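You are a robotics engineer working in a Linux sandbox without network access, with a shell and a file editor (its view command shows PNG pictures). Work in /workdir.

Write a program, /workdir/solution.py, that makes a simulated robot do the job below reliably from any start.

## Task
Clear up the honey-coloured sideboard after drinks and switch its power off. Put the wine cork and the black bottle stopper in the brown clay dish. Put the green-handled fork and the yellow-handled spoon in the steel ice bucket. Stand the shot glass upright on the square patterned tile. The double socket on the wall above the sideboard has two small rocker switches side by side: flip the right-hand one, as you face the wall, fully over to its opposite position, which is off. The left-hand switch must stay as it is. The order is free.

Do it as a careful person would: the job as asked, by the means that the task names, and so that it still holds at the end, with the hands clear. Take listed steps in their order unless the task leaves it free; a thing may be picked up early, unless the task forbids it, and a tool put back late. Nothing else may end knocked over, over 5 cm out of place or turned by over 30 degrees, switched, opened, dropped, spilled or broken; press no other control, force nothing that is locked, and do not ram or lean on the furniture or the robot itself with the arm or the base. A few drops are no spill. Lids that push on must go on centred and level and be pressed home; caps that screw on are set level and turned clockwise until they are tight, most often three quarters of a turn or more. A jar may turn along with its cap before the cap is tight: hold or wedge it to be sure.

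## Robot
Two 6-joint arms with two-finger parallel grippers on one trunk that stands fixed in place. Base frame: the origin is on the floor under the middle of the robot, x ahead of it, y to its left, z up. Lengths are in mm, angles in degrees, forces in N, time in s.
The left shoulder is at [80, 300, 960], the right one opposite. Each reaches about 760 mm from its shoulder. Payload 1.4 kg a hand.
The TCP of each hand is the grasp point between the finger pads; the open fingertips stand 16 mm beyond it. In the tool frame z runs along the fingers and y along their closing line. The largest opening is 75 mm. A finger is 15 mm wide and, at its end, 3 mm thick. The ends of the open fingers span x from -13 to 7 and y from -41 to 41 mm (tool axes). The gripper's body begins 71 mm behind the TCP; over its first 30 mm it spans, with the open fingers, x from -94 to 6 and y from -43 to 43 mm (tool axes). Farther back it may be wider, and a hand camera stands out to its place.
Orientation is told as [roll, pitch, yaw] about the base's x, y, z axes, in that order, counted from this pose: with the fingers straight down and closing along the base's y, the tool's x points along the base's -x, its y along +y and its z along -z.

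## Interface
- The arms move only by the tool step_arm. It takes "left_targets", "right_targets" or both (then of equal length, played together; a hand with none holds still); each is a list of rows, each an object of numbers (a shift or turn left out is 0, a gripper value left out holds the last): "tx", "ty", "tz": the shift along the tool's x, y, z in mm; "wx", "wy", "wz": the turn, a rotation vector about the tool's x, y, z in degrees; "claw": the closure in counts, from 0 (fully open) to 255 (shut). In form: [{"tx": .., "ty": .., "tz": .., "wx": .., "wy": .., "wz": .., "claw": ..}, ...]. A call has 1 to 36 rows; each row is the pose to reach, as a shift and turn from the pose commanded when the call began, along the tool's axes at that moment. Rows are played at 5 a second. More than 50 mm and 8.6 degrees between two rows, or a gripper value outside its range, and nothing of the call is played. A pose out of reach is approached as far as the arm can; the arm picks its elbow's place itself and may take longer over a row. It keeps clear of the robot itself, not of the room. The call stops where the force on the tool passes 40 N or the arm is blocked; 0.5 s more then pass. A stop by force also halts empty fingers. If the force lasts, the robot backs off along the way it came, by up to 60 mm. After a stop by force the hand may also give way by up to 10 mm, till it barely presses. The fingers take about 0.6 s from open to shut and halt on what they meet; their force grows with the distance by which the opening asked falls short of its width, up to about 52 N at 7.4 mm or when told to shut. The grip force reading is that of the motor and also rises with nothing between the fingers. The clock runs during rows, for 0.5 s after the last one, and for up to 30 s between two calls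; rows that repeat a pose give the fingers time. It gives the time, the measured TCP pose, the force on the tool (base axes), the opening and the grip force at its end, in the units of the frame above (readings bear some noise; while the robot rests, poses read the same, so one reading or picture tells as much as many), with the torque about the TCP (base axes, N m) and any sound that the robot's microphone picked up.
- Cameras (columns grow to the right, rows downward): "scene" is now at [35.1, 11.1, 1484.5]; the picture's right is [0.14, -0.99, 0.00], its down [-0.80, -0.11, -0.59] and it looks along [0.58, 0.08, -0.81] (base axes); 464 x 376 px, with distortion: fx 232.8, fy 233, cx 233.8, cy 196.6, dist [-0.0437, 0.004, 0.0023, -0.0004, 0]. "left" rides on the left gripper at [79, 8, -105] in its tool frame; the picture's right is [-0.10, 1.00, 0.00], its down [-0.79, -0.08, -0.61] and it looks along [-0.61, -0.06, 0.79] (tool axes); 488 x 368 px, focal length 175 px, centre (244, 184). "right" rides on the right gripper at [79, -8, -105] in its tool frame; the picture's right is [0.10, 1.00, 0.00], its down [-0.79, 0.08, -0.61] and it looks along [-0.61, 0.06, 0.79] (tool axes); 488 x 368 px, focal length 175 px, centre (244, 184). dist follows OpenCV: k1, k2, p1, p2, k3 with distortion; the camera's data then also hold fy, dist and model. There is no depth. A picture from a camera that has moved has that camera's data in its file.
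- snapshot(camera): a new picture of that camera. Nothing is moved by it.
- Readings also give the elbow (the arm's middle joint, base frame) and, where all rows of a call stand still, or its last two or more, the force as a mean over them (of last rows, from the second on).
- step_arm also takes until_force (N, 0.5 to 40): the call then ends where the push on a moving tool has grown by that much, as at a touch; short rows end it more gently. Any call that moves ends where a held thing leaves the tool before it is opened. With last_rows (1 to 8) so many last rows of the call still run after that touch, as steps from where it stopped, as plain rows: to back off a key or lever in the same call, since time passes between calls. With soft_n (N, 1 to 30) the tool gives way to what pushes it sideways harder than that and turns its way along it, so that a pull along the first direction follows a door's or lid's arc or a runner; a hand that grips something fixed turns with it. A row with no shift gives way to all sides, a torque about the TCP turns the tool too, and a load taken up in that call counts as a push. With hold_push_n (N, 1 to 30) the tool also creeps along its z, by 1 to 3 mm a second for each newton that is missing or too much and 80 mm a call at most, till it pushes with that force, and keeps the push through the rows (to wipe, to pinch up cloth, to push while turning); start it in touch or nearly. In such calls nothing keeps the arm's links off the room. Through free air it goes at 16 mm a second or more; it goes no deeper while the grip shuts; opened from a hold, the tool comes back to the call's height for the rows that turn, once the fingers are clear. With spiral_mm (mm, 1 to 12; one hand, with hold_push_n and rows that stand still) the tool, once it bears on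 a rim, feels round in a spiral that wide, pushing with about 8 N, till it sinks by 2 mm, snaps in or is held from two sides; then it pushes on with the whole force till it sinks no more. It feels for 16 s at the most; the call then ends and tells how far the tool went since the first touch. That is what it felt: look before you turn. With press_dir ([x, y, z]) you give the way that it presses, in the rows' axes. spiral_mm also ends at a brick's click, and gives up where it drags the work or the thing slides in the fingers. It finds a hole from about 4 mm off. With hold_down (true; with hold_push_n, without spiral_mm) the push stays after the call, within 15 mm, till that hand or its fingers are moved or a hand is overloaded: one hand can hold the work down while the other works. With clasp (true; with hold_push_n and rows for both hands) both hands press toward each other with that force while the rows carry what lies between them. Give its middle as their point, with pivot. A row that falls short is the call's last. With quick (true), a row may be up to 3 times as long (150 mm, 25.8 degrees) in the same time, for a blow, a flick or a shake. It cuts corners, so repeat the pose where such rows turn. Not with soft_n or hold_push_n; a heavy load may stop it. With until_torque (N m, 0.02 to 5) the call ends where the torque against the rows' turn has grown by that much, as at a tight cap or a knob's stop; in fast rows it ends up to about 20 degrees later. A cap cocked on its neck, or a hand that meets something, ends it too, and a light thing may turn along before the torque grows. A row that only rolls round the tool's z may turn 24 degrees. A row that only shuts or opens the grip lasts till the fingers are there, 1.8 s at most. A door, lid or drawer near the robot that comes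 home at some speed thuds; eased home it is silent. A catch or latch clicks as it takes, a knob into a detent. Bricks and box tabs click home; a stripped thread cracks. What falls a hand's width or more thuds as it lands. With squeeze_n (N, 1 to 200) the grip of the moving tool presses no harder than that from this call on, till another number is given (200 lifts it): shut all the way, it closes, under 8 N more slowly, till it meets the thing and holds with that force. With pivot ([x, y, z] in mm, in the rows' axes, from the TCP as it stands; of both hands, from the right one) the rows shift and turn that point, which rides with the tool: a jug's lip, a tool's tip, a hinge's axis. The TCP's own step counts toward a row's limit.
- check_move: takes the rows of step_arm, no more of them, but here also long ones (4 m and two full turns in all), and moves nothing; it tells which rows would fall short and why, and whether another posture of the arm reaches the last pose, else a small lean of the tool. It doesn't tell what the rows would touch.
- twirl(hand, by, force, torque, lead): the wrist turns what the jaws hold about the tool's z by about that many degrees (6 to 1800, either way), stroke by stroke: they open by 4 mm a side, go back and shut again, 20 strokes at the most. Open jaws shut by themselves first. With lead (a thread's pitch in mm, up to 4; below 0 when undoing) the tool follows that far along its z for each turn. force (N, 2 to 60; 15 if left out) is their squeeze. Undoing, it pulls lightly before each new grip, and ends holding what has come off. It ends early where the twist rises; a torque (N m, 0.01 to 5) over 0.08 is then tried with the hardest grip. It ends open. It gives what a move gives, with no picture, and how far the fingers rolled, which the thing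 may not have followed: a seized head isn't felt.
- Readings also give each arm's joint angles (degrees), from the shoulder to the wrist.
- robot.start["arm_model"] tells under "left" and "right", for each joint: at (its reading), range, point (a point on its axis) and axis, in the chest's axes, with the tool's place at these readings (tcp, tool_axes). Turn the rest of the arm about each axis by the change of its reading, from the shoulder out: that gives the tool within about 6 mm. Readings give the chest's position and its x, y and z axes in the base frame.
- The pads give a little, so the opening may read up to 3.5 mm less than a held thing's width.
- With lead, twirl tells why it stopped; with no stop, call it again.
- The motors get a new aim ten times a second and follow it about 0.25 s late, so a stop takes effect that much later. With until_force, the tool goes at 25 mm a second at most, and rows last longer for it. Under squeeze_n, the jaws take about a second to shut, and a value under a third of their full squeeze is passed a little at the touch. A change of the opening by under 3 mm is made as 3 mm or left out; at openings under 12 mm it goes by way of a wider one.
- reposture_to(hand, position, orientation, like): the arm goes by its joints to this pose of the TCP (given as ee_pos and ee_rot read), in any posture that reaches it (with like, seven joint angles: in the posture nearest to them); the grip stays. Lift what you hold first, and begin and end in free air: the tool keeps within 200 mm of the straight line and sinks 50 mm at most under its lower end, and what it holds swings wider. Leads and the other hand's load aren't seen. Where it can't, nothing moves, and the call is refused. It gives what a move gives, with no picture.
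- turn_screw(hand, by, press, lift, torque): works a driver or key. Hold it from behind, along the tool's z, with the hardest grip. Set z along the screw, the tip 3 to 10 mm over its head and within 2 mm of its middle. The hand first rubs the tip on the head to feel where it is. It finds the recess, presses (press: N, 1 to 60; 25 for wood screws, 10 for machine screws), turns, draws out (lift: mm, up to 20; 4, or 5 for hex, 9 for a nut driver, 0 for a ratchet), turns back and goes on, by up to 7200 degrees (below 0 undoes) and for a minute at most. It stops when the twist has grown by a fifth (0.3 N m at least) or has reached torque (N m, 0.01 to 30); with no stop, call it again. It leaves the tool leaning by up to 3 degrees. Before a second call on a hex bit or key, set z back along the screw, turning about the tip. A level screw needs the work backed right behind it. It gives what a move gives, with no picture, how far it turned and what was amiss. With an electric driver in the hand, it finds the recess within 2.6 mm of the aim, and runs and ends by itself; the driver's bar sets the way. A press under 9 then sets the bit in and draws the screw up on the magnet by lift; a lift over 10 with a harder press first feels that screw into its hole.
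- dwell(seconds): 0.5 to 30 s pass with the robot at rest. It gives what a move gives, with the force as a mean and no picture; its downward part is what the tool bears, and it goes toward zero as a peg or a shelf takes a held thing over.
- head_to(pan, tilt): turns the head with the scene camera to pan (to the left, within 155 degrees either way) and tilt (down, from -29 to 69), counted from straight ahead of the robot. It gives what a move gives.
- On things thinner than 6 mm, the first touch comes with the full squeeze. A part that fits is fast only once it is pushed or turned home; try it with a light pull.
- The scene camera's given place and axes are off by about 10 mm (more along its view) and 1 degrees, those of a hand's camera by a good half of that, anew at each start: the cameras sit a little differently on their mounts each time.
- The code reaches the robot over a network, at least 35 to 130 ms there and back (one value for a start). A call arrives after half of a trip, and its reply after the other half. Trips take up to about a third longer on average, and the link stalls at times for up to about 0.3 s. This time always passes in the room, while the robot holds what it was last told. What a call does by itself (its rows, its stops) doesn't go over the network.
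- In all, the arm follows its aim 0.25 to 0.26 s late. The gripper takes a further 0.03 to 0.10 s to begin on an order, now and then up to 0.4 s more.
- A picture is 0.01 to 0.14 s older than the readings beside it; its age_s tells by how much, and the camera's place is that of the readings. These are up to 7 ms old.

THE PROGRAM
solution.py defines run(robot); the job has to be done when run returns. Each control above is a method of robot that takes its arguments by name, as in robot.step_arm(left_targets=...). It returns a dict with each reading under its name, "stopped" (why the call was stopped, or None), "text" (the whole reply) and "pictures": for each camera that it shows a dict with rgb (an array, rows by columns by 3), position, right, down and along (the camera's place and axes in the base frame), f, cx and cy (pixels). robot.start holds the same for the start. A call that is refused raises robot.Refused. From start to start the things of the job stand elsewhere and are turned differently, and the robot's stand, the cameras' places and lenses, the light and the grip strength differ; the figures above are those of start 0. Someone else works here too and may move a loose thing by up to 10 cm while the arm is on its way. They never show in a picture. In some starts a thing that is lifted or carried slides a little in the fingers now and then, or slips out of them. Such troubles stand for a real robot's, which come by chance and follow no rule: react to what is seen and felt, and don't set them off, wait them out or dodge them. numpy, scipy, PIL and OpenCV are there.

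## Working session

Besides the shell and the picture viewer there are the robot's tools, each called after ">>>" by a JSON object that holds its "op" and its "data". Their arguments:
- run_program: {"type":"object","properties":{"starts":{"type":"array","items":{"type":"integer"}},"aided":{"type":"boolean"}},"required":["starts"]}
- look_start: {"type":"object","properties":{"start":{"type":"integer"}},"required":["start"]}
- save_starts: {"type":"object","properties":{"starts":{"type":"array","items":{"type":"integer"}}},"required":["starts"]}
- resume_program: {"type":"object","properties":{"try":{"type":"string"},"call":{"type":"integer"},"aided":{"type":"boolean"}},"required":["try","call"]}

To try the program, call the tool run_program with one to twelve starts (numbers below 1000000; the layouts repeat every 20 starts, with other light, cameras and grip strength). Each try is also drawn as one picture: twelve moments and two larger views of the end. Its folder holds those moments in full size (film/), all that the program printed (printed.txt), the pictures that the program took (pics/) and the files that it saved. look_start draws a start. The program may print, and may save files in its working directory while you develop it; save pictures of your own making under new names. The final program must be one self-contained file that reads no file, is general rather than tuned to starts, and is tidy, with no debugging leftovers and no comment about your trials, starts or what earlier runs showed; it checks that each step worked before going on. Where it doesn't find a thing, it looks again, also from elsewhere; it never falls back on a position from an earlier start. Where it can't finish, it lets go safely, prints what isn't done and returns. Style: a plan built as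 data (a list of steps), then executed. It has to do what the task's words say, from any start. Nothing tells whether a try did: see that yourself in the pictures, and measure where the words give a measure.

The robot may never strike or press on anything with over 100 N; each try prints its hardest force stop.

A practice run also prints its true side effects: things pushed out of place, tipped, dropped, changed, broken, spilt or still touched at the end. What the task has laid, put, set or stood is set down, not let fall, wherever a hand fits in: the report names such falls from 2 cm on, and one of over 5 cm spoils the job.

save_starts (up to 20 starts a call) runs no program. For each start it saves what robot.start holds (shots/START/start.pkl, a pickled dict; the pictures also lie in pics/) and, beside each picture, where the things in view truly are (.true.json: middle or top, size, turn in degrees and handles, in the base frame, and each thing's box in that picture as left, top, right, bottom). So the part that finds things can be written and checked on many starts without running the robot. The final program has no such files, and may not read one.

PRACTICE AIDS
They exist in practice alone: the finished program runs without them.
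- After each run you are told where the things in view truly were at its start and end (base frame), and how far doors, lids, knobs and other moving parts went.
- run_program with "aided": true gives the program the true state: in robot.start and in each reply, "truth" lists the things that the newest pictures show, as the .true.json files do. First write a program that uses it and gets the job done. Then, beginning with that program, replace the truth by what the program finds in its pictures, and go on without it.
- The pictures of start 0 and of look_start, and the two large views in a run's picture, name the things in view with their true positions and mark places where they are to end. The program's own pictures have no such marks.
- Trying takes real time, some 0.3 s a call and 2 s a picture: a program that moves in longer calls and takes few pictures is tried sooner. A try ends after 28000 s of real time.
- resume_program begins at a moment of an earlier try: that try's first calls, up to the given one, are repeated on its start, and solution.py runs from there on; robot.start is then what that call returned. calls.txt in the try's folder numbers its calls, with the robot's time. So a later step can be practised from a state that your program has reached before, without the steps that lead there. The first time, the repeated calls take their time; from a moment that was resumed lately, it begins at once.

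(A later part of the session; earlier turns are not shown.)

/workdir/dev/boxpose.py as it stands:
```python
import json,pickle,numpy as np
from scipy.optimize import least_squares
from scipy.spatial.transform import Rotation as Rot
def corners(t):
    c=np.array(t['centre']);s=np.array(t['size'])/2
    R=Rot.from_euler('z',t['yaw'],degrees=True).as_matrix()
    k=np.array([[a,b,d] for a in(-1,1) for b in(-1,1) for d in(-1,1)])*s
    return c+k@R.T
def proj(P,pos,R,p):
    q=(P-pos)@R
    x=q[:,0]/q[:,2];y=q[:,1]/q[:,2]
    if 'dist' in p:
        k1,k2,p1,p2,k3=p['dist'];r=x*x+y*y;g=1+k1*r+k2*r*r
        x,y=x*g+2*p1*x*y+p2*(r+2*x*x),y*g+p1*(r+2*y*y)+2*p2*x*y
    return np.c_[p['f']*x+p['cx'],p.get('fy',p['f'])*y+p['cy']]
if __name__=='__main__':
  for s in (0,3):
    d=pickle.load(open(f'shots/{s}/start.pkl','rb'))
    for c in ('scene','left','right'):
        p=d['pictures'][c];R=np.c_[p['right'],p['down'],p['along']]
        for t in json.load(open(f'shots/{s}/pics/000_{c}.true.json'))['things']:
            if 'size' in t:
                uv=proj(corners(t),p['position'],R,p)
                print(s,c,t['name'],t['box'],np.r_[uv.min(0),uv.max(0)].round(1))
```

```bash
cd /workdir
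cat > dev/kin.py <<'E'
import numpy as np
from scipy.spatial.transform import Rotation as Rot
DOWN = np.diag([-1.0, 1.0, -1.0])
def rotv(v): return Rot.from_rotvec(v, degrees=True).as_matrix()
def vec(R): return Rot.from_matrix(R).as_rotvec(degrees=True)
def pose(p, R):
    T = np.eye(4); T[:3, :3] = R; T[:3, 3] = p; return T
def read_pose(r, side):
    return pose(r[side + '_ee_pos'], Rot.from_euler('xyz', r[side + '_ee_rot'], degrees=True).as_matrix() @ DOWN)
USED = [0, 1, 3, 4, 5, 6]
class Chain:
    def __init__(s, start, side):
        m = start['arm_model'][side]
        c = np.array(start['chest position'])
        s.at = np.array(m['at'])[USED]; s.range = np.array(m['range'])[USED]
        s.pt = np.array(m['point'])[USED] + c
        s.ax = np.array(m['axis'])[USED]; s.ax /= np.linalg.norm(s.ax, axis=1)[:, None]
        U, _, V = np.linalg.svd(np.array(m['tool_axes']).T)
        s.T0 = pose(np.array(m['tcp']) + c, U @ V)
    def fk(s, q, full=False):
        T = np.eye(4); out = []
        for i in range(6):
            out.append((T[:3, :3] @ s.pt[i] + T[:3, 3], T[:3, :3] @ s.ax[i]))
            R = rotv(s.ax[i] * (q[i] - s.at[i]))
            T = T @ pose(s.pt[i] - R @ s.pt[i], R)
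        return (T @ s.T0, out) if full else T @ s.T0
    def jac(s, q):
        T, js = s.fk(q, True)
        return T, np.array([np.r_[np.cross(a, T[:3, 3] - p) * np.pi / 180, a] for p, a in js]).T
    def ik(s, T, q):
        q = np.array(q, float)
        for _ in range(40):
            F, J = s.jac(q)
            e = np.r_[T[:3, 3] - F[:3, 3], vec(T[:3, :3] @ F[:3, :3].T)]
            if np.abs(e).max() < 0.02: return q
            d = np.linalg.solve(J.T @ J + 1e-3 * np.eye(6), J.T @ e)
            q = np.clip(q + d * min(1, 15 / np.abs(d).max()), s.range[:, 0], s.range[:, 1])
        return None
def tool_rot(heading, tilt, roll):
    return rotv([0, 0, heading]) @ rotv([0, -tilt, 0]) @ DOWN @ rotv([0, 0, roll])
E
cat > dev/exp1.py <<'E'
import pickle
def run(robot):
    st = robot.start; log = []
    rng = np.random.default_rng(int(abs(st['left_ee_pos'][0]*10)))
    ch = {s: Chain(st, s) for s in ('left', 'right')}
    C = {s: read_pose(st, s) for s in ch}
    Q = {s: ch[s].at.copy() for s in ch}
    last = [st]
    def go(s, q, claw=None):
        n = 1
        while True:
            Ts = [ch[s].fk(Q[s] + (q - Q[s]) * k / n) for k in range(n + 1)]
            if all(np.linalg.norm(a[:3,3]-b[:3,3]) < 45 and np.linalg.norm(vec(a[:3,:3].T@b[:3,:3])) < 8 for a, b in zip(Ts, Ts[1:])): break
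            n += 1
        Ts = Ts[1:] + [Ts[-1]]*2
        while Ts:
            part, Ts = Ts[:20], Ts[20:]
            rows = []
            for T in part:
                D = np.linalg.inv(C[s]) @ T
                rows.append(dict(zip(('tx','ty','tz','wx','wy','wz'), map(float, np.r_[D[:3,3], vec(D[:3,:3])]))))
                if claw is not None: rows[-1]['claw'] = claw
            r = robot.step_arm(**{s + '_targets': rows}); C[s] = part[-1]
            if r['stopped']: print('STOP', r['stopped'])
        Q[s] = q; last[0] = r
    def snap(s, cam):
        p = robot.snapshot(camera=cam)
        log.append(dict(side=s, cam=cam, cmd=C[s].copy(), q=Q[s].copy(), r={k: v for k, v in last[0].items() if k != 'pictures'}, pic=p['pictures'][cam], truth=p.get('truth')))
    mat = [t for t in st['truth'] if 'protector' in t['name']][0]['centre']
    home = {s: Q[s].copy() for s in ch}
    park = {}
    for s, sg in (('left', 1), ('right', -1)):
        snap(s, s)
        q = ch[s].ik(pose([380, sg*300, 1060], tool_rot(0, 25, 0)), Q[s]); go(s, q); snap(s, s)
        home[s] = q.copy()
        q = q.copy(); q[0] -= 60; park[s] = q; go(s, q)
    last[0] = robot.head_to(pan=0, tilt=52); snap('left', 'scene')
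    for s, sg in (('left', 1), ('right', -1)):
        go(s, home[s]); k = 0
        while k < 22:
            p = np.array([rng.uniform(mat[0]-150, mat[0]+60), rng.uniform(mat[1]-620, mat[1]-150), rng.uniform(930, 1010)])
            h = np.degrees(np.arctan2(p[1]-sg*300, p[0]-60))
            R = rotv([rng.normal()*6, 0, 0]) @ tool_rot(h, rng.uniform(-5, 45), rng.uniform(-110, 110))
            q = ch[s].ik(pose(p, R), Q[s])
            if q is None or (q < ch[s].range[:,0]+5).any() or (q > ch[s].range[:,1]-5).any() or q[2] < 25 or q[2] > 155: continue
            if min(ch[s].fk(Q[s] + (q-Q[s])*a)[2,3] for a in np.linspace(0,1,8)) < 925: continue
            go(s, q); snap(s, s); k += 1
            if k % 4 == 0: snap(s, 'scene')
        go(s, home[s]); go(s, home[s], 255); snap(s, s); go(s, home[s], 128); snap(s, s); go(s, park[s])
    pickle.dump(dict(start={k: v for k, v in st.items()}, log=log), open('log.pkl', 'wb'))
E
cat dev/kin.py dev/exp1.py > solution.py; python3 - <<'E'
import sys,pickle; sys.path.insert(0,'/workdir/dev')
from kin import *
for s in (0,2,5):
  st=pickle.load(open(f'/workdir/shots/{s}/start.pkl','rb'))
  for side in ('left','right'):
    c=Chain(st,side)
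    print(c.at, (c.fk(c.at)-read_pose(st,side)).round(3)[:3,3], c.fk([0,25,90,65,90,0])[:3].round(3).tolist())
    print(c.ik(pose([380,300 if side=='left' else -300,1060],tool_rot(0,25,0)),c.at))
E
```

```text
[ 0.23 26.68 93.17 59.83 90.45 -0.26] [ 0.1 -0.2  0.1] [[-1.0, 0.0, 0.0, 395.129], [0.0, 1.0, -0.0, 299.952], [-0.0, -0.0, -1.0, 909.847]]
[-8.51136510e-03 -7.55856223e-01  8.78517042e+01  6.79076725e+01
  8.99992428e+01 -3.61891195e-03]
[-0.27 26.77 93.43 60.02 90.42 -0.27] [ 0.2 -0.2  0.1] [[-1.0, -0.0, -0.0, 395.071], [-0.0, 1.0, -0.0, -299.991], [0.0, -0.0, -1.0, 909.901]]
[-3.48986714e-03 -7.46466994e-01  8.78498605e+01  6.78947850e+01
  8.99962347e+01  1.12826859e-03]
[-0.21 26.72 93.2  59.47 90.3  -0.34] [ 0.2 -0.1  0. ] [[-1.0, 0.0, -0.0, 395.042], [0.0, 1.0, 0.0, 300.124], [0.0, 0.0, -1.0, 909.848]]
[ 2.17898598e-02 -7.31534507e-01  8.78191140e+01  6.79109056e+01
  9.00047561e+01  2.05038683e-02]
[-47.37  25.9   93.99  59.43  90.58 -47.24] [ 0.2  0.1 -0.1] [[-1.0, 0.0, 0.0, 394.993], [0.0, 1.0, 0.0, -299.903], [-0.0, 0.0, -1.0, 909.8]]
[-1.76225704e-02 -7.16852789e-01  8.77856865e+01  6.79348731e+01
  8.99946536e+01 -1.96162238e-02]
[ 0.2  26.74 93.33 60.13 89.55 -0.31] [-0.1 -0.1  0.1] [[-1.0, 0.0, -0.0, 394.948], [0.0, 1.0, -0.0, 299.941], [0.0, -0.0, -1.0, 909.912]]
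[-8.89107918e-03 -7.21966615e-01  8.78271346e+01  6.78906889e+01
  9.00013583e+01 -5.00965967e-03]
[-0.35 26.82 93.36 59.86 89.59 -0.27] [0.1 0.  0.1] [[-1.0, -0.0, 0.0, 394.974], [-0.0, 1.0, 0.0, -299.925], [-0.0, 0.0, -1.0, 909.871]]
[-1.32775691e-02 -7.21413699e-01  8.78183507e+01  6.79061083e+01
  8.99993531e+01 -1.25239211e-03]
```

>>> {"op": "run_program", "data": {"starts": [1,4,9,13], "aided": true}}

```text
start 1: the program ran to its end; ended at 177 s after 127 calls; force stops 0; side effects: none; picture: runs/003_start1/film.png
truly, at the start (base frame, mm): wine cork middle [500.0, -120.0, 774.0], turned 0.0 degrees; clay cazuela middle [640.0, -80.0, 780.0], turned 0.0 degrees; bottle stopper middle [500.0, -30.0, 783.0], turned 0.0 degrees; tapas fork middle [460.0, 60.0, 767.0], turned 90.0 degrees; ice bucket middle [620.0, 120.0, 822.0], turned 0.0 degrees; coffee spoon middle [480.0, 150.0, 767.0], turned 90.0 degrees; shot glass middle [480.0, 240.0, 791.0], turned 0.0 degrees; tile coaster middle [600.0, 290.0, 767.0], turned 0.0 degrees; fourth socket switch middle [779.0, -215.0, 1067.0], turned to 7.0 degrees (shut -7.0, open 7.0); third socket switch middle [779.0, -185.0, 1067.0], turned to -7.0 degrees (shut -7.0, open 7.0); green table protector middle [526.0, 455.0, 761.0], turned 0.0 degrees; bar drawer middle [508.0, 380.0, 623.0], slid to 0.0 (shut 0.0, open 291.0); red painted cup middle [645.0, 580.0, 813.0], turned 0.0 degrees; picnic drawer middle [508.0, -30.0, 623.0], slid to 0.0 (shut 0.0, open 291.0); ceramic globe lantern middle [575.0, 685.0, 868.0], turned 0.0 degrees
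truly, at the end (base frame, mm): wine cork middle [500.0, -120.0, 774.0], turned 0.0 degrees; clay cazuela middle [640.0, -80.0, 780.0], turned 0.0 degrees; bottle stopper middle [500.0, -30.0, 783.0], turned 0.0 degrees; tapas fork middle [460.0, 60.0, 767.0], turned 90.0 degrees; ice bucket middle [620.0, 120.0, 822.0], turned 0.0 degrees; coffee spoon middle [480.0, 150.0, 767.0], turned 90.0 degrees; shot glass middle [480.0, 240.0, 791.0], turned 0.0 degrees; tile coaster middle [600.0, 290.0, 767.0], turned 0.0 degrees; fourth socket switch middle [779.0, -215.0, 1067.0], turned to 7.0 degrees (shut -7.0, open 7.0); third socket switch middle [779.0, -185.0, 1067.0], turned to -7.0 degrees (shut -7.0, open 7.0); citronella candle middle [428.0, 725.0, 816.0], turned 0.0 degrees; ceramic globe lantern middle [575.0, 685.0, 868.0], turned 0.0 degrees; green table protector middle [526.0, 455.0, 761.0], turned 0.0 degrees
truly, parts that move: fourth socket switch turns from -7 (shut) to 7 (open) degrees: 7 at the start, 7 to 7 on the way, 7 at the end; third socket switch turns from -7 (shut) to 7 (open) degrees: -7 at the start, -7 to -7 on the way, -7 at the end; bar drawer slides from 0 (shut) to 291 (open) mm: 0 at the start, 0 to 0 on the way, 0 at the end; picnic drawer slides from 0 (shut) to 291 (open) mm: 0 at the start, 0 to 0 on the way, 0 at the end

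start 4: the program ran to its end; ended at 175 s after 125 calls; force stops 0; side effects: none; picture: runs/003_start4/film.png
truly, at the start (base frame, mm): wine cork middle [435.0, -136.0, 774.0], turned -38.0 degrees; clay cazuela middle [579.0, -117.0, 780.0], turned -92.0 degrees; bottle stopper middle [374.0, -136.0, 783.0], turned 158.0 degrees; tapas fork middle [365.0, -41.0, 767.0], turned -176.0 degrees; ice bucket middle [570.0, 28.0, 822.0], turned 0.0 degrees; coffee spoon middle [421.0, 119.0, 767.0], turned 74.0 degrees; shot glass middle [391.0, 229.0, 791.0], turned -131.0 degrees; tile coaster middle [581.0, 163.0, 767.0], turned -116.0 degrees; fourth socket switch middle [729.0, -265.0, 1067.0], turned to 7.0 degrees (shut -7.0, open 7.0); third socket switch middle [729.0, -235.0, 1067.0], turned to -7.0 degrees (shut -7.0, open 7.0); green table protector middle [476.0, 363.0, 761.0], turned 0.0 degrees; bar drawer middle [458.0, 330.0, 623.0], slid to 0.0 (shut 0.0, open 291.0); red painted cup middle [595.0, 488.0, 813.0], turned 0.0 degrees; ceramic globe lantern middle [525.0, 593.0, 868.0], turned 0.0 degrees; picnic drawer middle [458.0, -80.0, 623.0], slid to 0.0 (shut 0.0, open 291.0)
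truly, at the end (base frame, mm): wine cork middle [435.0, -136.0, 774.0], turned -38.0 degrees; clay cazuela middle [579.0, -117.0, 780.0], turned -92.0 degrees; bottle stopper middle [374.0, -136.0, 783.0], turned 158.0 degrees; tapas fork middle [365.0, -41.0, 767.0], turned -176.0 degrees; ice bucket middle [570.0, 28.0, 822.0], turned 0.0 degrees; coffee spoon middle [421.0, 119.0, 767.0], turned 74.0 degrees; shot glass middle [391.0, 229.0, 791.0], turned -131.0 degrees; tile coaster middle [581.0, 163.0, 767.0], turned -116.0 degrees; fourth socket switch middle [729.0, -265.0, 1067.0], turned to 7.0 degrees (shut -7.0, open 7.0); third socket switch middle [729.0, -235.0, 1067.0], turned to -7.0 degrees (shut -7.0, open 7.0); citronella candle middle [378.0, 633.0, 816.0], turned 0.0 degrees; ceramic globe lantern middle [525.0, 593.0, 868.0], turned 0.0 degrees; copper wine rack middle [505.0, 780.0, 945.0], turned 18.0 degrees; crianza wine bottle middle [482.0, 773.0, 948.0], turned 23.0 degrees; garnacha wine bottle middle [482.0, 773.0, 858.0], turned 24.0 degrees; green table protector middle [476.0, 363.0, 761.0], turned 0.0 degrees
truly, parts that move: fourth socket switch turns from -7 (shut) to 7 (open) degrees: 7 at the start, 7 to 7 on the way, 7 at the end; third socket switch turns from -7 (shut) to 7 (open) degrees: -7 at the start, -7 to -7 on the way, -7 at the end; bar drawer slides from 0 (shut) to 291 (open) mm: 0 at the start, 0 to 0 on the way, 0 at the end; picnic drawer slides from 0 (shut) to 291 (open) mm: 0 at the start, 0 to 0 on the way, 0 at the end

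start 9: the program ran to its end; ended at 181 s after 132 calls; force stops 0; side effects: none; picture: runs/003_start9/film.png
truly, at the start (base frame, mm): wine cork middle [500.0, -220.0, 774.0], turned 0.0 degrees; clay cazuela middle [640.0, -180.0, 780.0], turned 0.0 degrees; bottle stopper middle [500.0, -130.0, 783.0], turned 0.0 degrees; tapas fork middle [460.0, -40.0, 767.0], turned 90.0 degrees; ice bucket middle [620.0, 20.0, 822.0], turned 0.0 degrees; coffee spoon middle [480.0, 50.0, 767.0], turned 90.0 degrees; shot glass middle [480.0, 140.0, 791.0], turned 0.0 degrees; tile coaster middle [600.0, 190.0, 767.0], turned 0.0 degrees; green table protector middle [526.0, 355.0, 761.0], turned 0.0 degrees; bar drawer middle [508.0, 280.0, 623.0], slid to 0.0 (shut 0.0, open 291.0); red painted cup middle [645.0, 480.0, 813.0], turned 0.0 degrees; picnic drawer middle [508.0, -130.0, 623.0], slid to 0.0 (shut 0.0, open 291.0); citronella candle middle [428.0, 625.0, 816.0], turned 0.0 degrees; ceramic globe lantern middle [575.0, 585.0, 868.0], turned 0.0 degrees
truly, at the end (base frame, mm): wine cork middle [500.0, -220.0, 774.0], turned 0.0 degrees; clay cazuela middle [640.0, -180.0, 780.0], turned 0.0 degrees; bottle stopper middle [500.0, -130.0, 783.0], turned 0.0 degrees; tapas fork middle [460.0, -40.0, 767.0], turned 90.0 degrees; ice bucket middle [620.0, 20.0, 822.0], turned 0.0 degrees; coffee spoon middle [480.0, 50.0, 767.0], turned 90.0 degrees; shot glass middle [480.0, 140.0, 791.0], turned 0.0 degrees; tile coaster middle [600.0, 190.0, 767.0], turned 0.0 degrees; fourth socket switch middle [779.0, -315.0, 1067.0], turned to 7.0 degrees (shut -7.0, open 7.0); third socket switch middle [779.0, -285.0, 1067.0], turned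 to -7.0 degrees (shut -7.0, open 7.0); citronella candle middle [428.0, 625.0, 816.0], turned 0.0 degrees; ceramic globe lantern middle [575.0, 585.0, 868.0], turned 0.0 degrees; reserva wine bottle middle [532.0, 765.0, 1038.0], turned 20.0 degrees; copper wine rack middle [555.0, 772.0, 945.0], turned 18.0 degrees; crianza wine bottle middle [532.0, 765.0, 948.0], turned 23.0 degrees
truly, parts that move: bar drawer slides from 0 (shut) to 291 (open) mm: 0 at the start, 0 to 0 on the way, 0 at the end; picnic drawer slides from 0 (shut) to 291 (open) mm: 0 at the start, 0 to 0 on the way, 0 at the end; fourth socket switch turns from -7 (shut) to 7 (open) degrees: 7 at the start, 7 to 7 on the way, 7 at the end; third socket switch turns from -7 (shut) to 7 (open) degrees: -7 at the start, -7 to -7 on the way, -7 at the end

start 13: the program ran to its end; ended at 181 s after 126 calls; force stops 0; side effects: none; picture: runs/003_start13/film.png
truly, at the start (base frame, mm): wine cork middle [450.0, -168.0, 774.0], turned 0.0 degrees; clay cazuela middle [587.0, -125.0, 780.0], turned -3.0 degrees; bottle stopper middle [475.0, -56.0, 783.0], turned -36.0 degrees; tapas fork middle [365.0, -52.0, 767.0], turned -108.0 degrees; ice bucket middle [552.0, 87.0, 822.0], turned 9.0 degrees; coffee spoon middle [430.0, 102.0, 767.0], turned 90.0 degrees; shot glass middle [408.0, 226.0, 791.0], turned -29.0 degrees; tile coaster middle [571.0, 249.0, 767.0], turned -140.0 degrees; fourth socket switch middle [729.0, -165.0, 1067.0], turned to 7.0 degrees (shut -7.0, open 7.0); third socket switch middle [729.0, -135.0, 1067.0], turned to -7.0 degrees (shut -7.0, open 7.0); green table protector middle [476.0, 407.0, 761.0], turned 0.0 degrees; bar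 drawer middle [458.0, 430.0, 623.0], slid to 0.0 (shut 0.0, open 291.0); red painted cup middle [595.0, 532.0, 813.0], turned 0.0 degrees; ceramic globe lantern middle [525.0, 637.0, 868.0], turned 0.0 degrees; picnic drawer middle [458.0, 20.0, 623.0], slid to 0.0 (shut 0.0, open 291.0)
truly, at the end (base frame, mm): wine cork middle [450.0, -168.0, 774.0], turned 0.0 degrees; clay cazuela middle [587.0, -125.0, 780.0], turned -3.0 degrees; bottle stopper middle [475.0, -56.0, 783.0], turned -36.0 degrees; tapas fork middle [365.0, -52.0, 767.0], turned -108.0 degrees; ice bucket middle [552.0, 87.0, 822.0], turned 9.0 degrees; coffee spoon middle [430.0, 102.0, 767.0], turned 90.0 degrees; shot glass middle [408.0, 226.0, 791.0], turned -29.0 degrees; tile coaster middle [571.0, 249.0, 767.0], turned -140.0 degrees; fourth socket switch middle [729.0, -165.0, 1067.0], turned to 7.0 degrees (shut -7.0, open 7.0); third socket switch middle [729.0, -135.0, 1067.0], turned to -7.0 degrees (shut -7.0, open 7.0); citronella candle middle [378.0, 677.0, 816.0], turned 0.0 degrees; ceramic globe lantern middle [525.0, 637.0, 868.0], turned 0.0 degrees; copper wine rack middle [505.0, 824.0, 945.0], turned 18.0 degrees; crianza wine bottle middle [482.0, 817.0, 948.0], turned 23.0 degrees; green table protector middle [476.0, 407.0, 761.0], turned 0.0 degrees; garnacha wine bottle middle [482.0, 817.0, 858.0], turned 24.0 degrees
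truly, parts that move: fourth socket switch turns from -7 (shut) to 7 (open) degrees: 7 at the start, 7 to 7 on the way, 7 at the end; third socket switch turns from -7 (shut) to 7 (open) degrees: -7 at the start, -7 to -7 on the way, -7 at the end; bar drawer slides from 0 (shut) to 291 (open) mm: 0 at the start, 0 to 0 on the way, 0 at the end; picnic drawer slides from 0 (shut) to 291 (open) mm: 0 at the start, 0 to 0 on the way, 0 at the end
```

```bash
cd /workdir; cat runs/003_start*/printed.txt | head; cat > dev/an1.py <<'E'
import sys,pickle,cv2; sys.path.insert(0,'/workdir/dev')
from kin import *
np.set_printoptions(precision=2,suppress=True,linewidth=200)
L=pickle.load(open('runs/003_start4/log.pkl','rb'))
ch={s:Chain(L['start'],s) for s in('left','right')}
prev=None
for e in L['log'][:24]:
    s=e['side']
    if e['cam']=='scene': continue
    T=read_pose(e['r'],s); q=np.array(e['r'][s+'_joint angles'])[USED]
    F=ch[s].fk(q)
    p=e['pic'];Rc=np.c_[p['right'],p['down'],p['along']]
    print(s[0],'fk-read',(F-T)[:3,3].round(1),'q',e['q'].round(0),'q-qcmd',q-e['q'],'dp',(T-e['cmd'])[:3,3].round(0),'F',np.round(e['r'][s+'_force']))
print('cam in tool',T[:3,:3].T@(p['position']-T[:3,3]),(T[:3,:3].T@Rc).round(4).tolist())
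ims=[e['pic']['rgb'][...,::-1] for e in L['log'] if e['cam']!='scene'][4:20]
cv2.imwrite('view/a.png',np.vstack([np.hstack(ims[i:i+4]) for i in range(0,12,4)]))
E
python3 dev/an1.py
```

```text
l fk-read [-0.1  0.2  0.2] q [ 0. 27. 93. 60. 90. -0.] q-qcmd [ 0.01 -0.04  0.01  0.03  0.04 -0.04] dp [0. 0. 0.] F [-1. -0. -0.]
l fk-read [-0.  -0.2  0.3] q [-0. -1. 88. 68. 90.  0.] q-qcmd [ 0.4  -0.09  1.11 -0.72  0.2   0.3 ] dp [-0. -2. -5.] F [1. 0. 1.]
r fk-read [-0.2 -0.1 -0.3] q [-0. 27. 93. 60. 90. -0.] q-qcmd [-0.05  0.04  0.01  0.04 -0.06 -0.05] dp [ 0. -0.  0.] F [ 0. -0. -0.]
r fk-read [-0.2 -0.   0.3] q [ 0. -1. 88. 68. 90.  0.] q-qcmd [-0.31  0.5   0.81 -0.92 -0.31 -0.21] dp [ 3. -1. -6.] F [ 1. -1. -1.]
l fk-read [-0.3  0.   0.2] q [29. 15. 91. 68. 82. 86.] q-qcmd [-0.59 -0.57 -0.2  -0.14  0.07 -0.77] dp [3. 3. 4.] F [0. 0. 0.]
l fk-read [ 0.2 -0.4 -0.2] q [ 46.  30.  68.  75.  92. -13.] q-qcmd [-0.43 -0.6   0.45 -0.26 -0.51  0.21] dp [0. 2. 2.] F [-3.  4. -3.]
l fk-read [ 0.3 -0.3  0.3] q [ 20.  -2. 119.  33.  84. 102.] q-qcmd [ 0.13  0.46 -0.33  0.21  0.23 -0.1 ] dp [ 0. -0. -2.] F [ 3. -2.  2.]
l fk-read [-0.4 -0.1 -0.3] q [56. 42. 53. 62. 94. 16.] q-qcmd [-0.13 -0.74  0.6  -0.23 -0.34  0.26] dp [-0.  1.  4.] F [-5.  6. -3.]
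l fk-read [-0.5 -0.3 -0.2] q [ 38.  46.  45.  77.  90. -21.] q-qcmd [-0.03 -0.87  0.43 -0.26  0.24  0.22] dp [1. 1. 5.] F [-5.  4. -2.]
l fk-read [ 0.1 -0.5  0.4] q [ 19.  -8. 128.  19.  85.  90.] q-qcmd [ 0.33  0.56 -0.63  0.51  0.41 -0.26] dp [ 1. -1. -1.] F [ 3. -2.  1.]
l fk-read [-0.1  0.  -0.1] q [ 14.   4. 105.  58.  83.  37.] q-qcmd [ 0.1  -0.09  0.23 -0.24  0.19  0.14] dp [ 0. -0. -1.] F [-4. -0. -2.]
l fk-read [-0.1  0.3 -0.1] q [48. 36. 62. 68. 88. 89.] q-qcmd [-0.17 -0.84  0.76 -0.44 -0.31 -0.72] dp [-0.  1.  3.] F [-4.  5. -3.]
l fk-read [-0.   0.1 -0.1] q [ 19.   7. 105.  23.  91. -60.] q-qcmd [ 0.22  0.59 -0.15  0.17 -0.    0.5 ] dp [-0. -2. -4.] F [ 3. -2.  2.]
l fk-read [ 0.  -0.2 -0.4] q [ 45.  44.  46.  63.  89. -56.] q-qcmd [-0.08 -1.05  1.25 -0.98  0.27 -0.29] dp [1. 2. 4.] F [-5.  6. -3.]
l fk-read [ 0.4 -0.4  0.3] q [ 15.   8. 104.  47.  82.  40.] q-qcmd [ 0.06  0.61 -0.15 -0.14  0.12 -0.37] dp [ 1.  0. -3.] F [ 4. -1.  1.]
l fk-read [-0.1 -0.1 -0.1] q [ 52.   7. 107.  36.  96. -90.] q-qcmd [-0.02  0.53 -0.37  0.39 -0.17  0.45] dp [-0. -0. -2.] F [ 3. -2.  1.]
l fk-read [ 0.1 -0.   0.2] q [23. 19. 95. 38. 85. 57.] q-qcmd [ 0.15 -0.46  0.33 -0.01  0.29 -0.17] dp [-2.  0.  1.] F [-4.  2. -1.]
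l fk-read [-0.2 -0.1  0.4] q [ 41.  32.  65.  60.  97. -21.] q-qcmd [-0.2  -0.65  0.38 -0.35 -0.37  0.32] dp [0. 1. 3.] F [-4.  4. -2.]
l fk-read [ 0.  -0.5  0.1] q [18. 26. 90. 24. 85. 58.] q-qcmd [ 0.26  0.96 -0.51  0.56  0.49 -0.15] dp [-0. -0. -7.] F [ 4. -0. -0.]
l fk-read [-0.5 -0.7 -0.2] q [  38.   47.   46.   67.   91. -104.] q-qcmd [-0.18 -0.87  0.72 -0.36 -0.4   0.14] dp [0. 2. 4.] F [-11.   9.  -4.]
cam in tool [  80.24    9.19 -105.  ] [[-0.0978, -0.7869, -0.6093], [0.9952, -0.0767, -0.0608], [0.001, -0.6123, 0.7906]]
```

View /workdir/view/a.png

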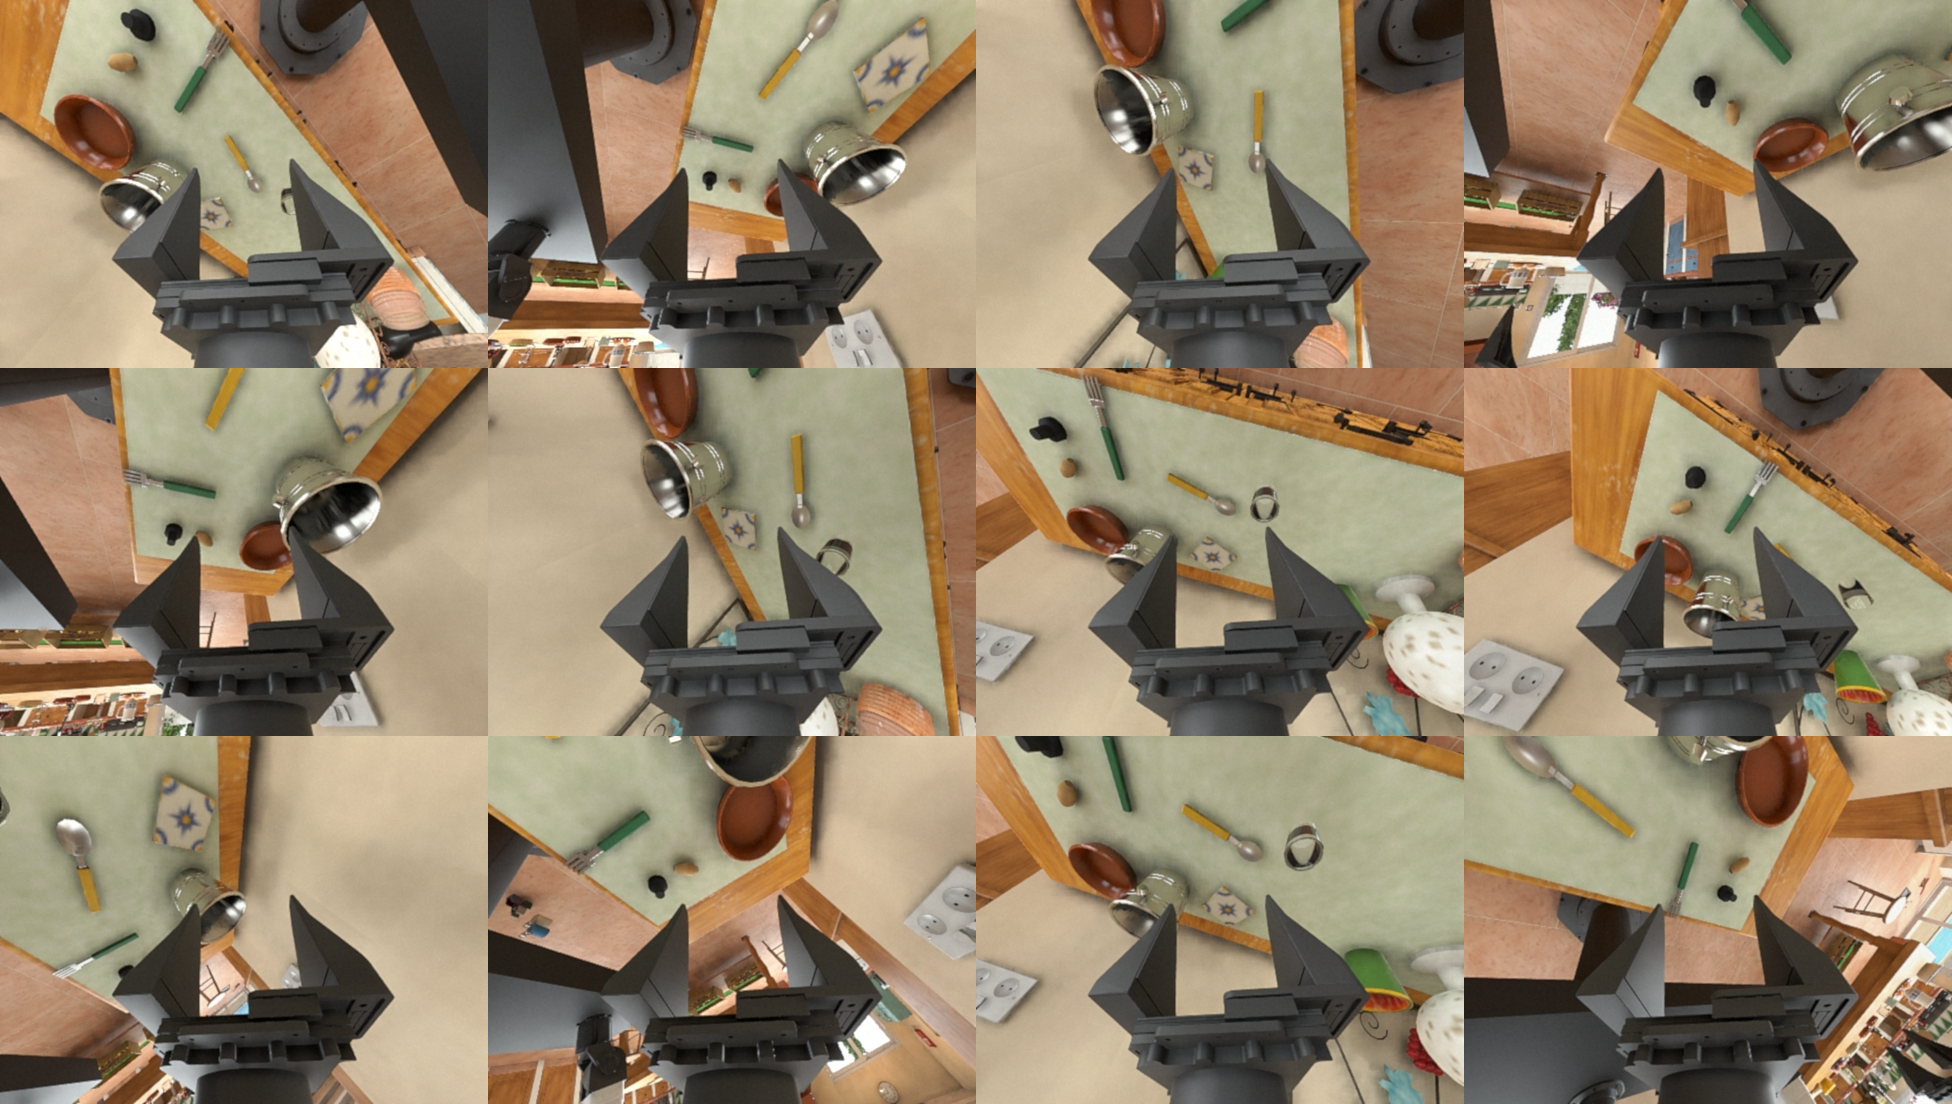

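```bash
cd /workdir; cat > dev/edges.py <<'E'
import numpy as np, cv2
from kin import *
from scipy.optimize import least_squares
from scipy.ndimage import map_coordinates
def cam_pose(p):
    U,_,V=np.linalg.svd(np.c_[p['right'],p['down'],p['along']]); return pose(p['position'],U@V)
def rays(p,uv):
    uv=np.asarray(uv,float).reshape(-1,2)
    K=np.array([[p['f'],0,p['cx']-.5],[0,p.get('fy',p['f']),p['cy']-.5],[0,0,1]])
    xy=cv2.undistortPoints(uv[:,None],K,np.array(p.get('dist',np.zeros(5)),float))[:,0]
    d=np.c_[xy,np.ones(len(xy))]; return d/np.linalg.norm(d,axis=1)[:,None]
def project(p,T,P):
    q=(np.asarray(P,float)-T[:3,3])@T[:3,:3]
    z=np.maximum(q[...,2],1e-3);x=q[...,0]/z;y=q[...,1]/z
    if 'dist' in p:
        k1,k2,p1,p2,k3=p['dist'];r=np.minimum(x*x+y*y,4);g=1+k1*r+k2*r*r
        x,y=x*g+2*p1*x*y+p2*(r+2*x*x),y*g+p1*(r+2*y*y)+2*p2*x*y
    return np.stack([p['f']*x+p['cx']-.5,p.get('fy',p['f'])*y+p['cy']-.5],-1)
def edge_points(p):
    im=cv2.GaussianBlur(p['rgb'].astype(np.float32),(0,0),0.8)
    w=im[...,0]-im[...,2]*0.5-im[...,1]*0.5
    gx=cv2.Sobel(w,cv2.CV_32F,1,0)/8;gy=cv2.Sobel(w,cv2.CV_32F,0,1)/8;g=np.hypot(gx,gy)
    v,u=np.nonzero(g>5);nx=gx[v,u]/g[v,u];ny=gy[v,u]/g[v,u]
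    at=lambda a,k:map_coordinates(a,[v+k*ny,u+k*nx],order=1,mode='nearest')
    a,b,c=at(g,-1),g[v,u],at(g,1)
    s=im.sum(2)+1;rg=(im[...,0]-im[...,1])/s;gb=(im[...,1]-im[...,2])/s
    ok=(b>=a)&(b>c)&(at(rg,-3)<0.012)&(at(rg,-3)>-0.06)&(at(gb,-3)>0.005)&(at(s,-3)>200)&(at(rg,2.5)>0.06)&(at(rg,-6)<0.012)
    off=0.5*(a-c)/np.minimum(a-2*b+c,-1e-6)
    uv=np.c_[u+off*nx,v+off*ny][ok];n=np.c_[nx,ny][ok]
    return uv,n
def mat_lines(x0,y0):
    return [(np.array([x0-174,0,763.]),np.array([0,1.,0]),np.array([-1.,0,0])),(np.array([x0+174,0,763.]),np.array([0,1.,0]),np.array([1.,0,0])),(np.array([x0,y0,763.]),np.array([1.,0,0]),np.array([0,-1.,0]))]
def match_lines(p,T,lines,tol=9):
    uv,n=edge_points(p); out=[]
    if len(uv)<10: return out
    d=rays(p,uv); t=rays(p,uv+np.c_[-n[:,1],n[:,0]]); o=rays(p,uv+n)
    m=np.cross(d,t);m/=np.linalg.norm(m,axis=1)[:,None];m*=np.sign((m*o).sum(1))[:,None]
    rng=np.random.default_rng(0)
    for k,(P,D,O) in enumerate(lines):
        N=np.cross(P-T[:3,3],D);N/=np.linalg.norm(N);N*=np.sign(N@O);N=N@T[:3,:3]
        i=np.nonzero((np.abs(d@N)<np.radians(tol))&(m@N>np.cos(np.radians(22))))[0]
        if len(i)<20: continue
        a,b=rng.choice(i,(2,300));H=np.cross(d[a],d[b]);l=np.linalg.norm(H,axis=1);H=H[l>0.05]/l[l>0.05,None]
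        H=H[np.abs(H@N)>np.cos(np.radians(tol))]
        if not len(H): continue
        inl=np.abs(H@d[i].T)<0.004;j=i[inl[inl.sum(1).argmax()]]
        if len(j)>=20: out.append((k,d[j],uv[j]))
    return out
def line_res(T,lines,ms):
    r=[]
    for k,d,_ in ms:
        P,D,O=lines[k];N=np.cross(P-T[:3,3],D);N/=np.linalg.norm(N)
        r.append(d@(N@T[:3,:3])*175*min(1,np.sqrt(20/len(d))))
    return np.concatenate(r) if r else np.zeros(0)
def moved(T,x): return pose(T[:3,3]+x[:3],rotv(x[3:])@T[:3,:3])
E
cat > dev/an2.py <<'E'
import sys,pickle,cv2; sys.path.insert(0,'/workdir/dev')
from edges import *
from boxpose import corners
np.set_printoptions(precision=1,suppress=True,linewidth=200)
def boxres(p,T,truth):
    r=[]
    for t in truth:
        if 'box' not in t: continue
        b=np.array(t['box'],float)-.5
        if b[0]<1 or b[1]<1 or b[2]>p['rgb'].shape[1]-2: continue
        if t['name']=='wine cork': r+=list(project(p,T,t['centre'])-(b[:2]+b[2:])/2)
        if t['name']=='tile coaster':
            uv=project(p,T,corners(t)); r+=list((np.r_[uv.min(0),uv.max(0)]-b)*.7)
        if t['name'] in('clay cazuela',):
            a=np.linspace(0,6.28,60);c=t['centre']
            uv=project(p,T,np.r_[np.c_[c[0]+70*np.cos(a),c[1]+70*np.sin(a),a*0+794],np.c_[c[0]+58*np.cos(a),c[1]+58*np.sin(a),a*0+763]]); r+=list((np.r_[uv.min(0),uv.max(0)]-b)*.5)
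    return np.array(r)
def true_pose(p,truth,mat):
    T=cam_pose(p);lines=mat_lines(mat[0],mat[1]-595);ms=match_lines(p,T,lines)
    x=np.zeros(6)
    for fs in(8,2,.7):
        s=least_squares(lambda x:np.r_[line_res(moved(T,x),lines,ms),boxres(p,moved(T,x),truth),x[:3]/40,x[3:]/10],x,loss='cauchy',f_scale=fs);x=s.x
    cov=np.linalg.inv(s.jac.T@s.jac)*.3**2
    return x,np.sqrt(np.diag(cov)),ms,np.sqrt(np.mean(line_res(moved(T,x),lines,ms)**2)) if ms else 0
if __name__=='__main__':
  for run in sys.argv[1:]:
    L=pickle.load(open(f'runs/{run}/log.pkl','rb'))
    mat=[t for t in L['start']['truth'] if 'protector' in t['name']][0]['centre']
    for e in L['log']:
        x,sd,ms,rms=true_pose(e['pic'],e['truth'],mat); e['x']=x;e['sd']=sd;e['ms']=ms
        if run==sys.argv[1] and e['cam']!='right':
            T=cam_pose(e['pic']);Tt=moved(T,x);tcp=read_pose(e['r'],e['side'])
            print(e['cam'][0],e['q'].round(0),[m[0] for m in ms],round(rms,2),'x',x,'sd',sd[:3].max().round(1),sd[3:].max().round(1),'tcp',(Tt@np.linalg.inv(T)@tcp-tcp)[:3,3])
    pickle.dump(L,open(f'runs/{run}/log2.pkl','wb'))
E
python3 dev/an2.py 003_start4 003_start1 003_start9 003_start13
```

```text
l [ 0. 27. 93. 60. 90. -0.] [0, 1, 2] 0.02 x [ 3.3  4.2 -0.5 -0.5  0.7 -5.4] sd 4.9 0.9 tcp [ 0.8 -4.1 -1.3]
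l [-0. -1. 88. 68. 90.  0.] [0, 1, 2] 0.06 x [-1.3 -5.   0.9  2.4  1.1 -4.5] sd 9.1 0.5 tcp [ -3.5 -11.4  -1.9]
s [-60.  -1.  88.  68.  90.   0.] [0, 1, 2] 0.02 x [-0.9 -7.1  4.   0.2 -0.2 -0.4] sd 8.5 0.5 tcp [ 4.7 -6.7  7. ]
l [29. 15. 91. 68. 82. 86.] [0, 1, 2] 0.02 x [-2.   8.  -2.4  1.3  0.6 -5.2] sd 1.8 0.3 tcp [ 0.6  5.2 -2.1]
l [ 46.  30.  68.  75.  92. -13.] [0, 1, 2] 0.07 x [13.  90.4 10.6 -3.4  0.2 -5.1] sd 3.2 0.2 tcp [ 5.  81.2 15.6]
l [ 20.  -2. 119.  33.  84. 102.] [0, 1] 0.03 x [-0.9 -0.  -2.8  2.9  1.3 -5. ] sd 12.0 1.4 tcp [ 0.9 -1.1 -2. ]
l [56. 42. 53. 62. 94. 16.] [0, 2] 0.04 x [12.8  5.  -2.7  3.9 -0.7 -4.8] sd 11.8 2.0 tcp [ 6.5  2.8 -7.4]
s [56. 42. 53. 62. 94. 16.] [0, 1, 2] 0.03 x [-0.4 -8.   4.2  0.3 -0.2 -0.4] sd 9.7 0.6 tcp [ 0.8 -7.4  4.7]
l [ 38.  46.  45.  77.  90. -21.] [0, 2] 0.03 x [ 8.2  3.8 -7.9  1.1  0.4 -5. ] sd 11.8 1.4 tcp [-0.1  1.5 -9.9]
l [ 19.  -8. 128.  19.  85.  90.] [0, 1] 0.02 x [ 0.5 -0.  -3.7  3.8  1.3 -4.5] sd 12.0 1.4 tcp [ 1.8 -2.4 -3.3]
l [ 14.   4. 105.  58.  83.  37.] [0, 1, 2] 0.02 x [ 1.9  7.3  0.3  1.6  0.7 -5.3] sd 4.8 0.2 tcp [ 0.8  0.7 -0.8]
l [48. 36. 62. 68. 88. 89.] [0, 2] 0.02 x [-0.8  6.6 -2.7  3.4 -0.1 -5.2] sd 11.7 1.9 tcp [ 1.2  5.3 -1.4]
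s [48. 36. 62. 68. 88. 89.] [0, 2] 0.02 x [ 2.8 -3.5  2.1 -0.1 -0.  -0.5] sd 11.3 0.7 tcp [ 2.4 -6.6  2.4]
l [ 19.   7. 105.  23.  91. -60.] [0, 1] 0.02 x [ 1.2  0.   1.9  4.  -0.7 -4.6] sd 12.0 1.5 tcp [-6.1 -1.4 -4.4]
l [ 45.  44.  46.  63.  89. -56.] [0, 2] 0.04 x [ 2.2  4.9 -6.   1.7 -1.4 -4.2] sd 11.5 1.2 tcp [-4.   6.9 -9.2]
l [ 15.   8. 104.  47.  82.  40.] [0, 1, 2] 0.03 x [ 0.7  6.  -1.6  2.3  0.4 -5. ] sd 3.7 0.3 tcp [ 0.  -0.1 -2.4]
l [ 52.   7. 107.  36.  96. -90.] [0, 2] 0.04 x [ 4.2  4.4 -6.1  2.  -0.7 -4.4] sd 11.8 1.3 tcp [-0.4 10.2 -9.2]
s [ 52.   7. 107.  36.  96. -90.] [0, 1, 2] 0.02 x [-1.2 -7.4  3.6  0.2 -0.3 -0.4] sd 8.5 0.5 tcp [ 1.3 -7.4  5.2]
l [23. 19. 95. 38. 85. 57.] [1, 2] 0.06 x [-2.9  1.3 -5.4  3.5 -0.  -4.4] sd 11.2 1.0 tcp [-2.1 -2.6 -4.8]
l [ 41.  32.  65.  60.  97. -21.] [0, 2] 0.04 x [ 7.9  4.5 -8.   2.2  0.2 -4.7] sd 12.0 1.4 tcp [  0.2   2.1 -11.7]
l [18. 26. 90. 24. 85. 58.] [1] 0.02 x [-2.  -0.  -2.   4.2  1.  -4.1] sd 12.0 3.6 tcp [-1.8 -4.6 -3. ]
l [  38.   47.   46.   67.   91. -104.] [0, 1, 2] 0.07 x [-14.1  11.8  -6.6   0.2  -1.3  -3.3] sd 1.4 0.2 tcp [-15.3  14.3  -7.7]
s [  38.   47.   46.   67.   91. -104.] [0, 2] 0.02 x [ 2.9 -3.7  2.2 -0.1 -0.  -0.5] sd 11.3 0.7 tcp [ 3.2 -8.1  2.4]
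l [13. 25. 86. 37. 84.  2.] [1, 2] 0.02 x [ 0.1 -0.6  1.3  3.5  0.1 -4.3] sd 11.8 0.9 tcp [-3.6 -6.3 -1.7]
l [ 25.  33.  66.  63.  81. -10.] [0, 1, 2] 0.03 x [10.7  7.6  2.2  2.   0.2 -5. ] sd 3.0 0.2 tcp [ 3.5  3.4 -0.9]
l [ 26.  25.  79.  49.  93. -70.] [0, 2] 0.03 x [ 1.   3.4 -6.3  1.6  0.2 -4.4] sd 12.0 1.0 tcp [-6.5  4.3 -9. ]
l [52. 48. 51. 51. 91. 81.] [0, 1, 2] 0.03 x [ 3.9 12.9 -9.8  4.1 -0.9 -4.7] sd 4.3 0.6 tcp [ 4.3  9.7 -8.8]
s [52. 48. 51. 51. 91. 81.] [0, 1, 2] 0.06 x [-4.3 -4.5  0.1 -0.  -0.6 -0.5] sd 10.0 0.7 tcp [-0.4 -7.4  3.7]
l [  9.  12. 101.  40.  78.  51.] [1] 0.1 x [-1.  -0.  -1.2  3.7  0.7 -3. ] sd 12.0 3.1 tcp [-1.1 -0.6 -1.4]
l [ 39.  -0. 126.  15.  82.  97.] [0, 2] 0.02 x [-2.9  6.4 -6.   4.5 -1.3 -4.2] sd 12.2 1.8 tcp [-0.5  6.3 -3.4]
l [-0. -1. 88. 68. 90.  0.] [0, 1, 2] 0.06 x [-1.2 -5.   1.1  2.4  1.1 -4.7] sd 9.2 0.5 tcp [ -3.4 -11.8  -1.6]
l [-0. -1. 88. 68. 90.  0.] [0, 1, 2] 0.06 x [-1.3 -5.1  1.2  2.4  1.1 -4.6] sd 9.2 0.5 tcp [ -3.6 -11.8  -1.5]
s [20. 41. 52. 73. 90. 24.] [0, 1, 2] 0.02 x [-0.6 -6.5  4.8  0.2 -0.2 -0.4] sd 9.3 0.6 tcp [ 0.4 -7.8  6. ]
s [  8.  -4. 129.  10.  87.  82.] [0, 1, 2] 0.02 x [-1.1 -7.   3.9  0.2 -0.3 -0.4] sd 8.5 0.5 tcp [ 0.1 -7.7  5.1]
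s [ 52.  33.  72.  42.  87. -78.] [0, 1, 2] 0.02 x [-3.7 -2.7  2.7 -0.1 -0.5 -0.5] sd 9.9 0.7 tcp [ 1.4 -6.6  5.8]
s [35. 31. 63. 72. 95. -8.] [0, 1, 2] 0.02 x [-1.3 -6.9  3.4  0.2 -0.3 -0.4] sd 8.6 0.5 tcp [ 0.8 -7.7  5.1]
s [ 29.   5. 120.   6.  89. -83.] [0, 1, 2] 0.02 x [-0.9 -6.4  4.4  0.2 -0.2 -0.4] sd 9.5 0.6 tcp [ 0.5 -7.8  5.8]
```

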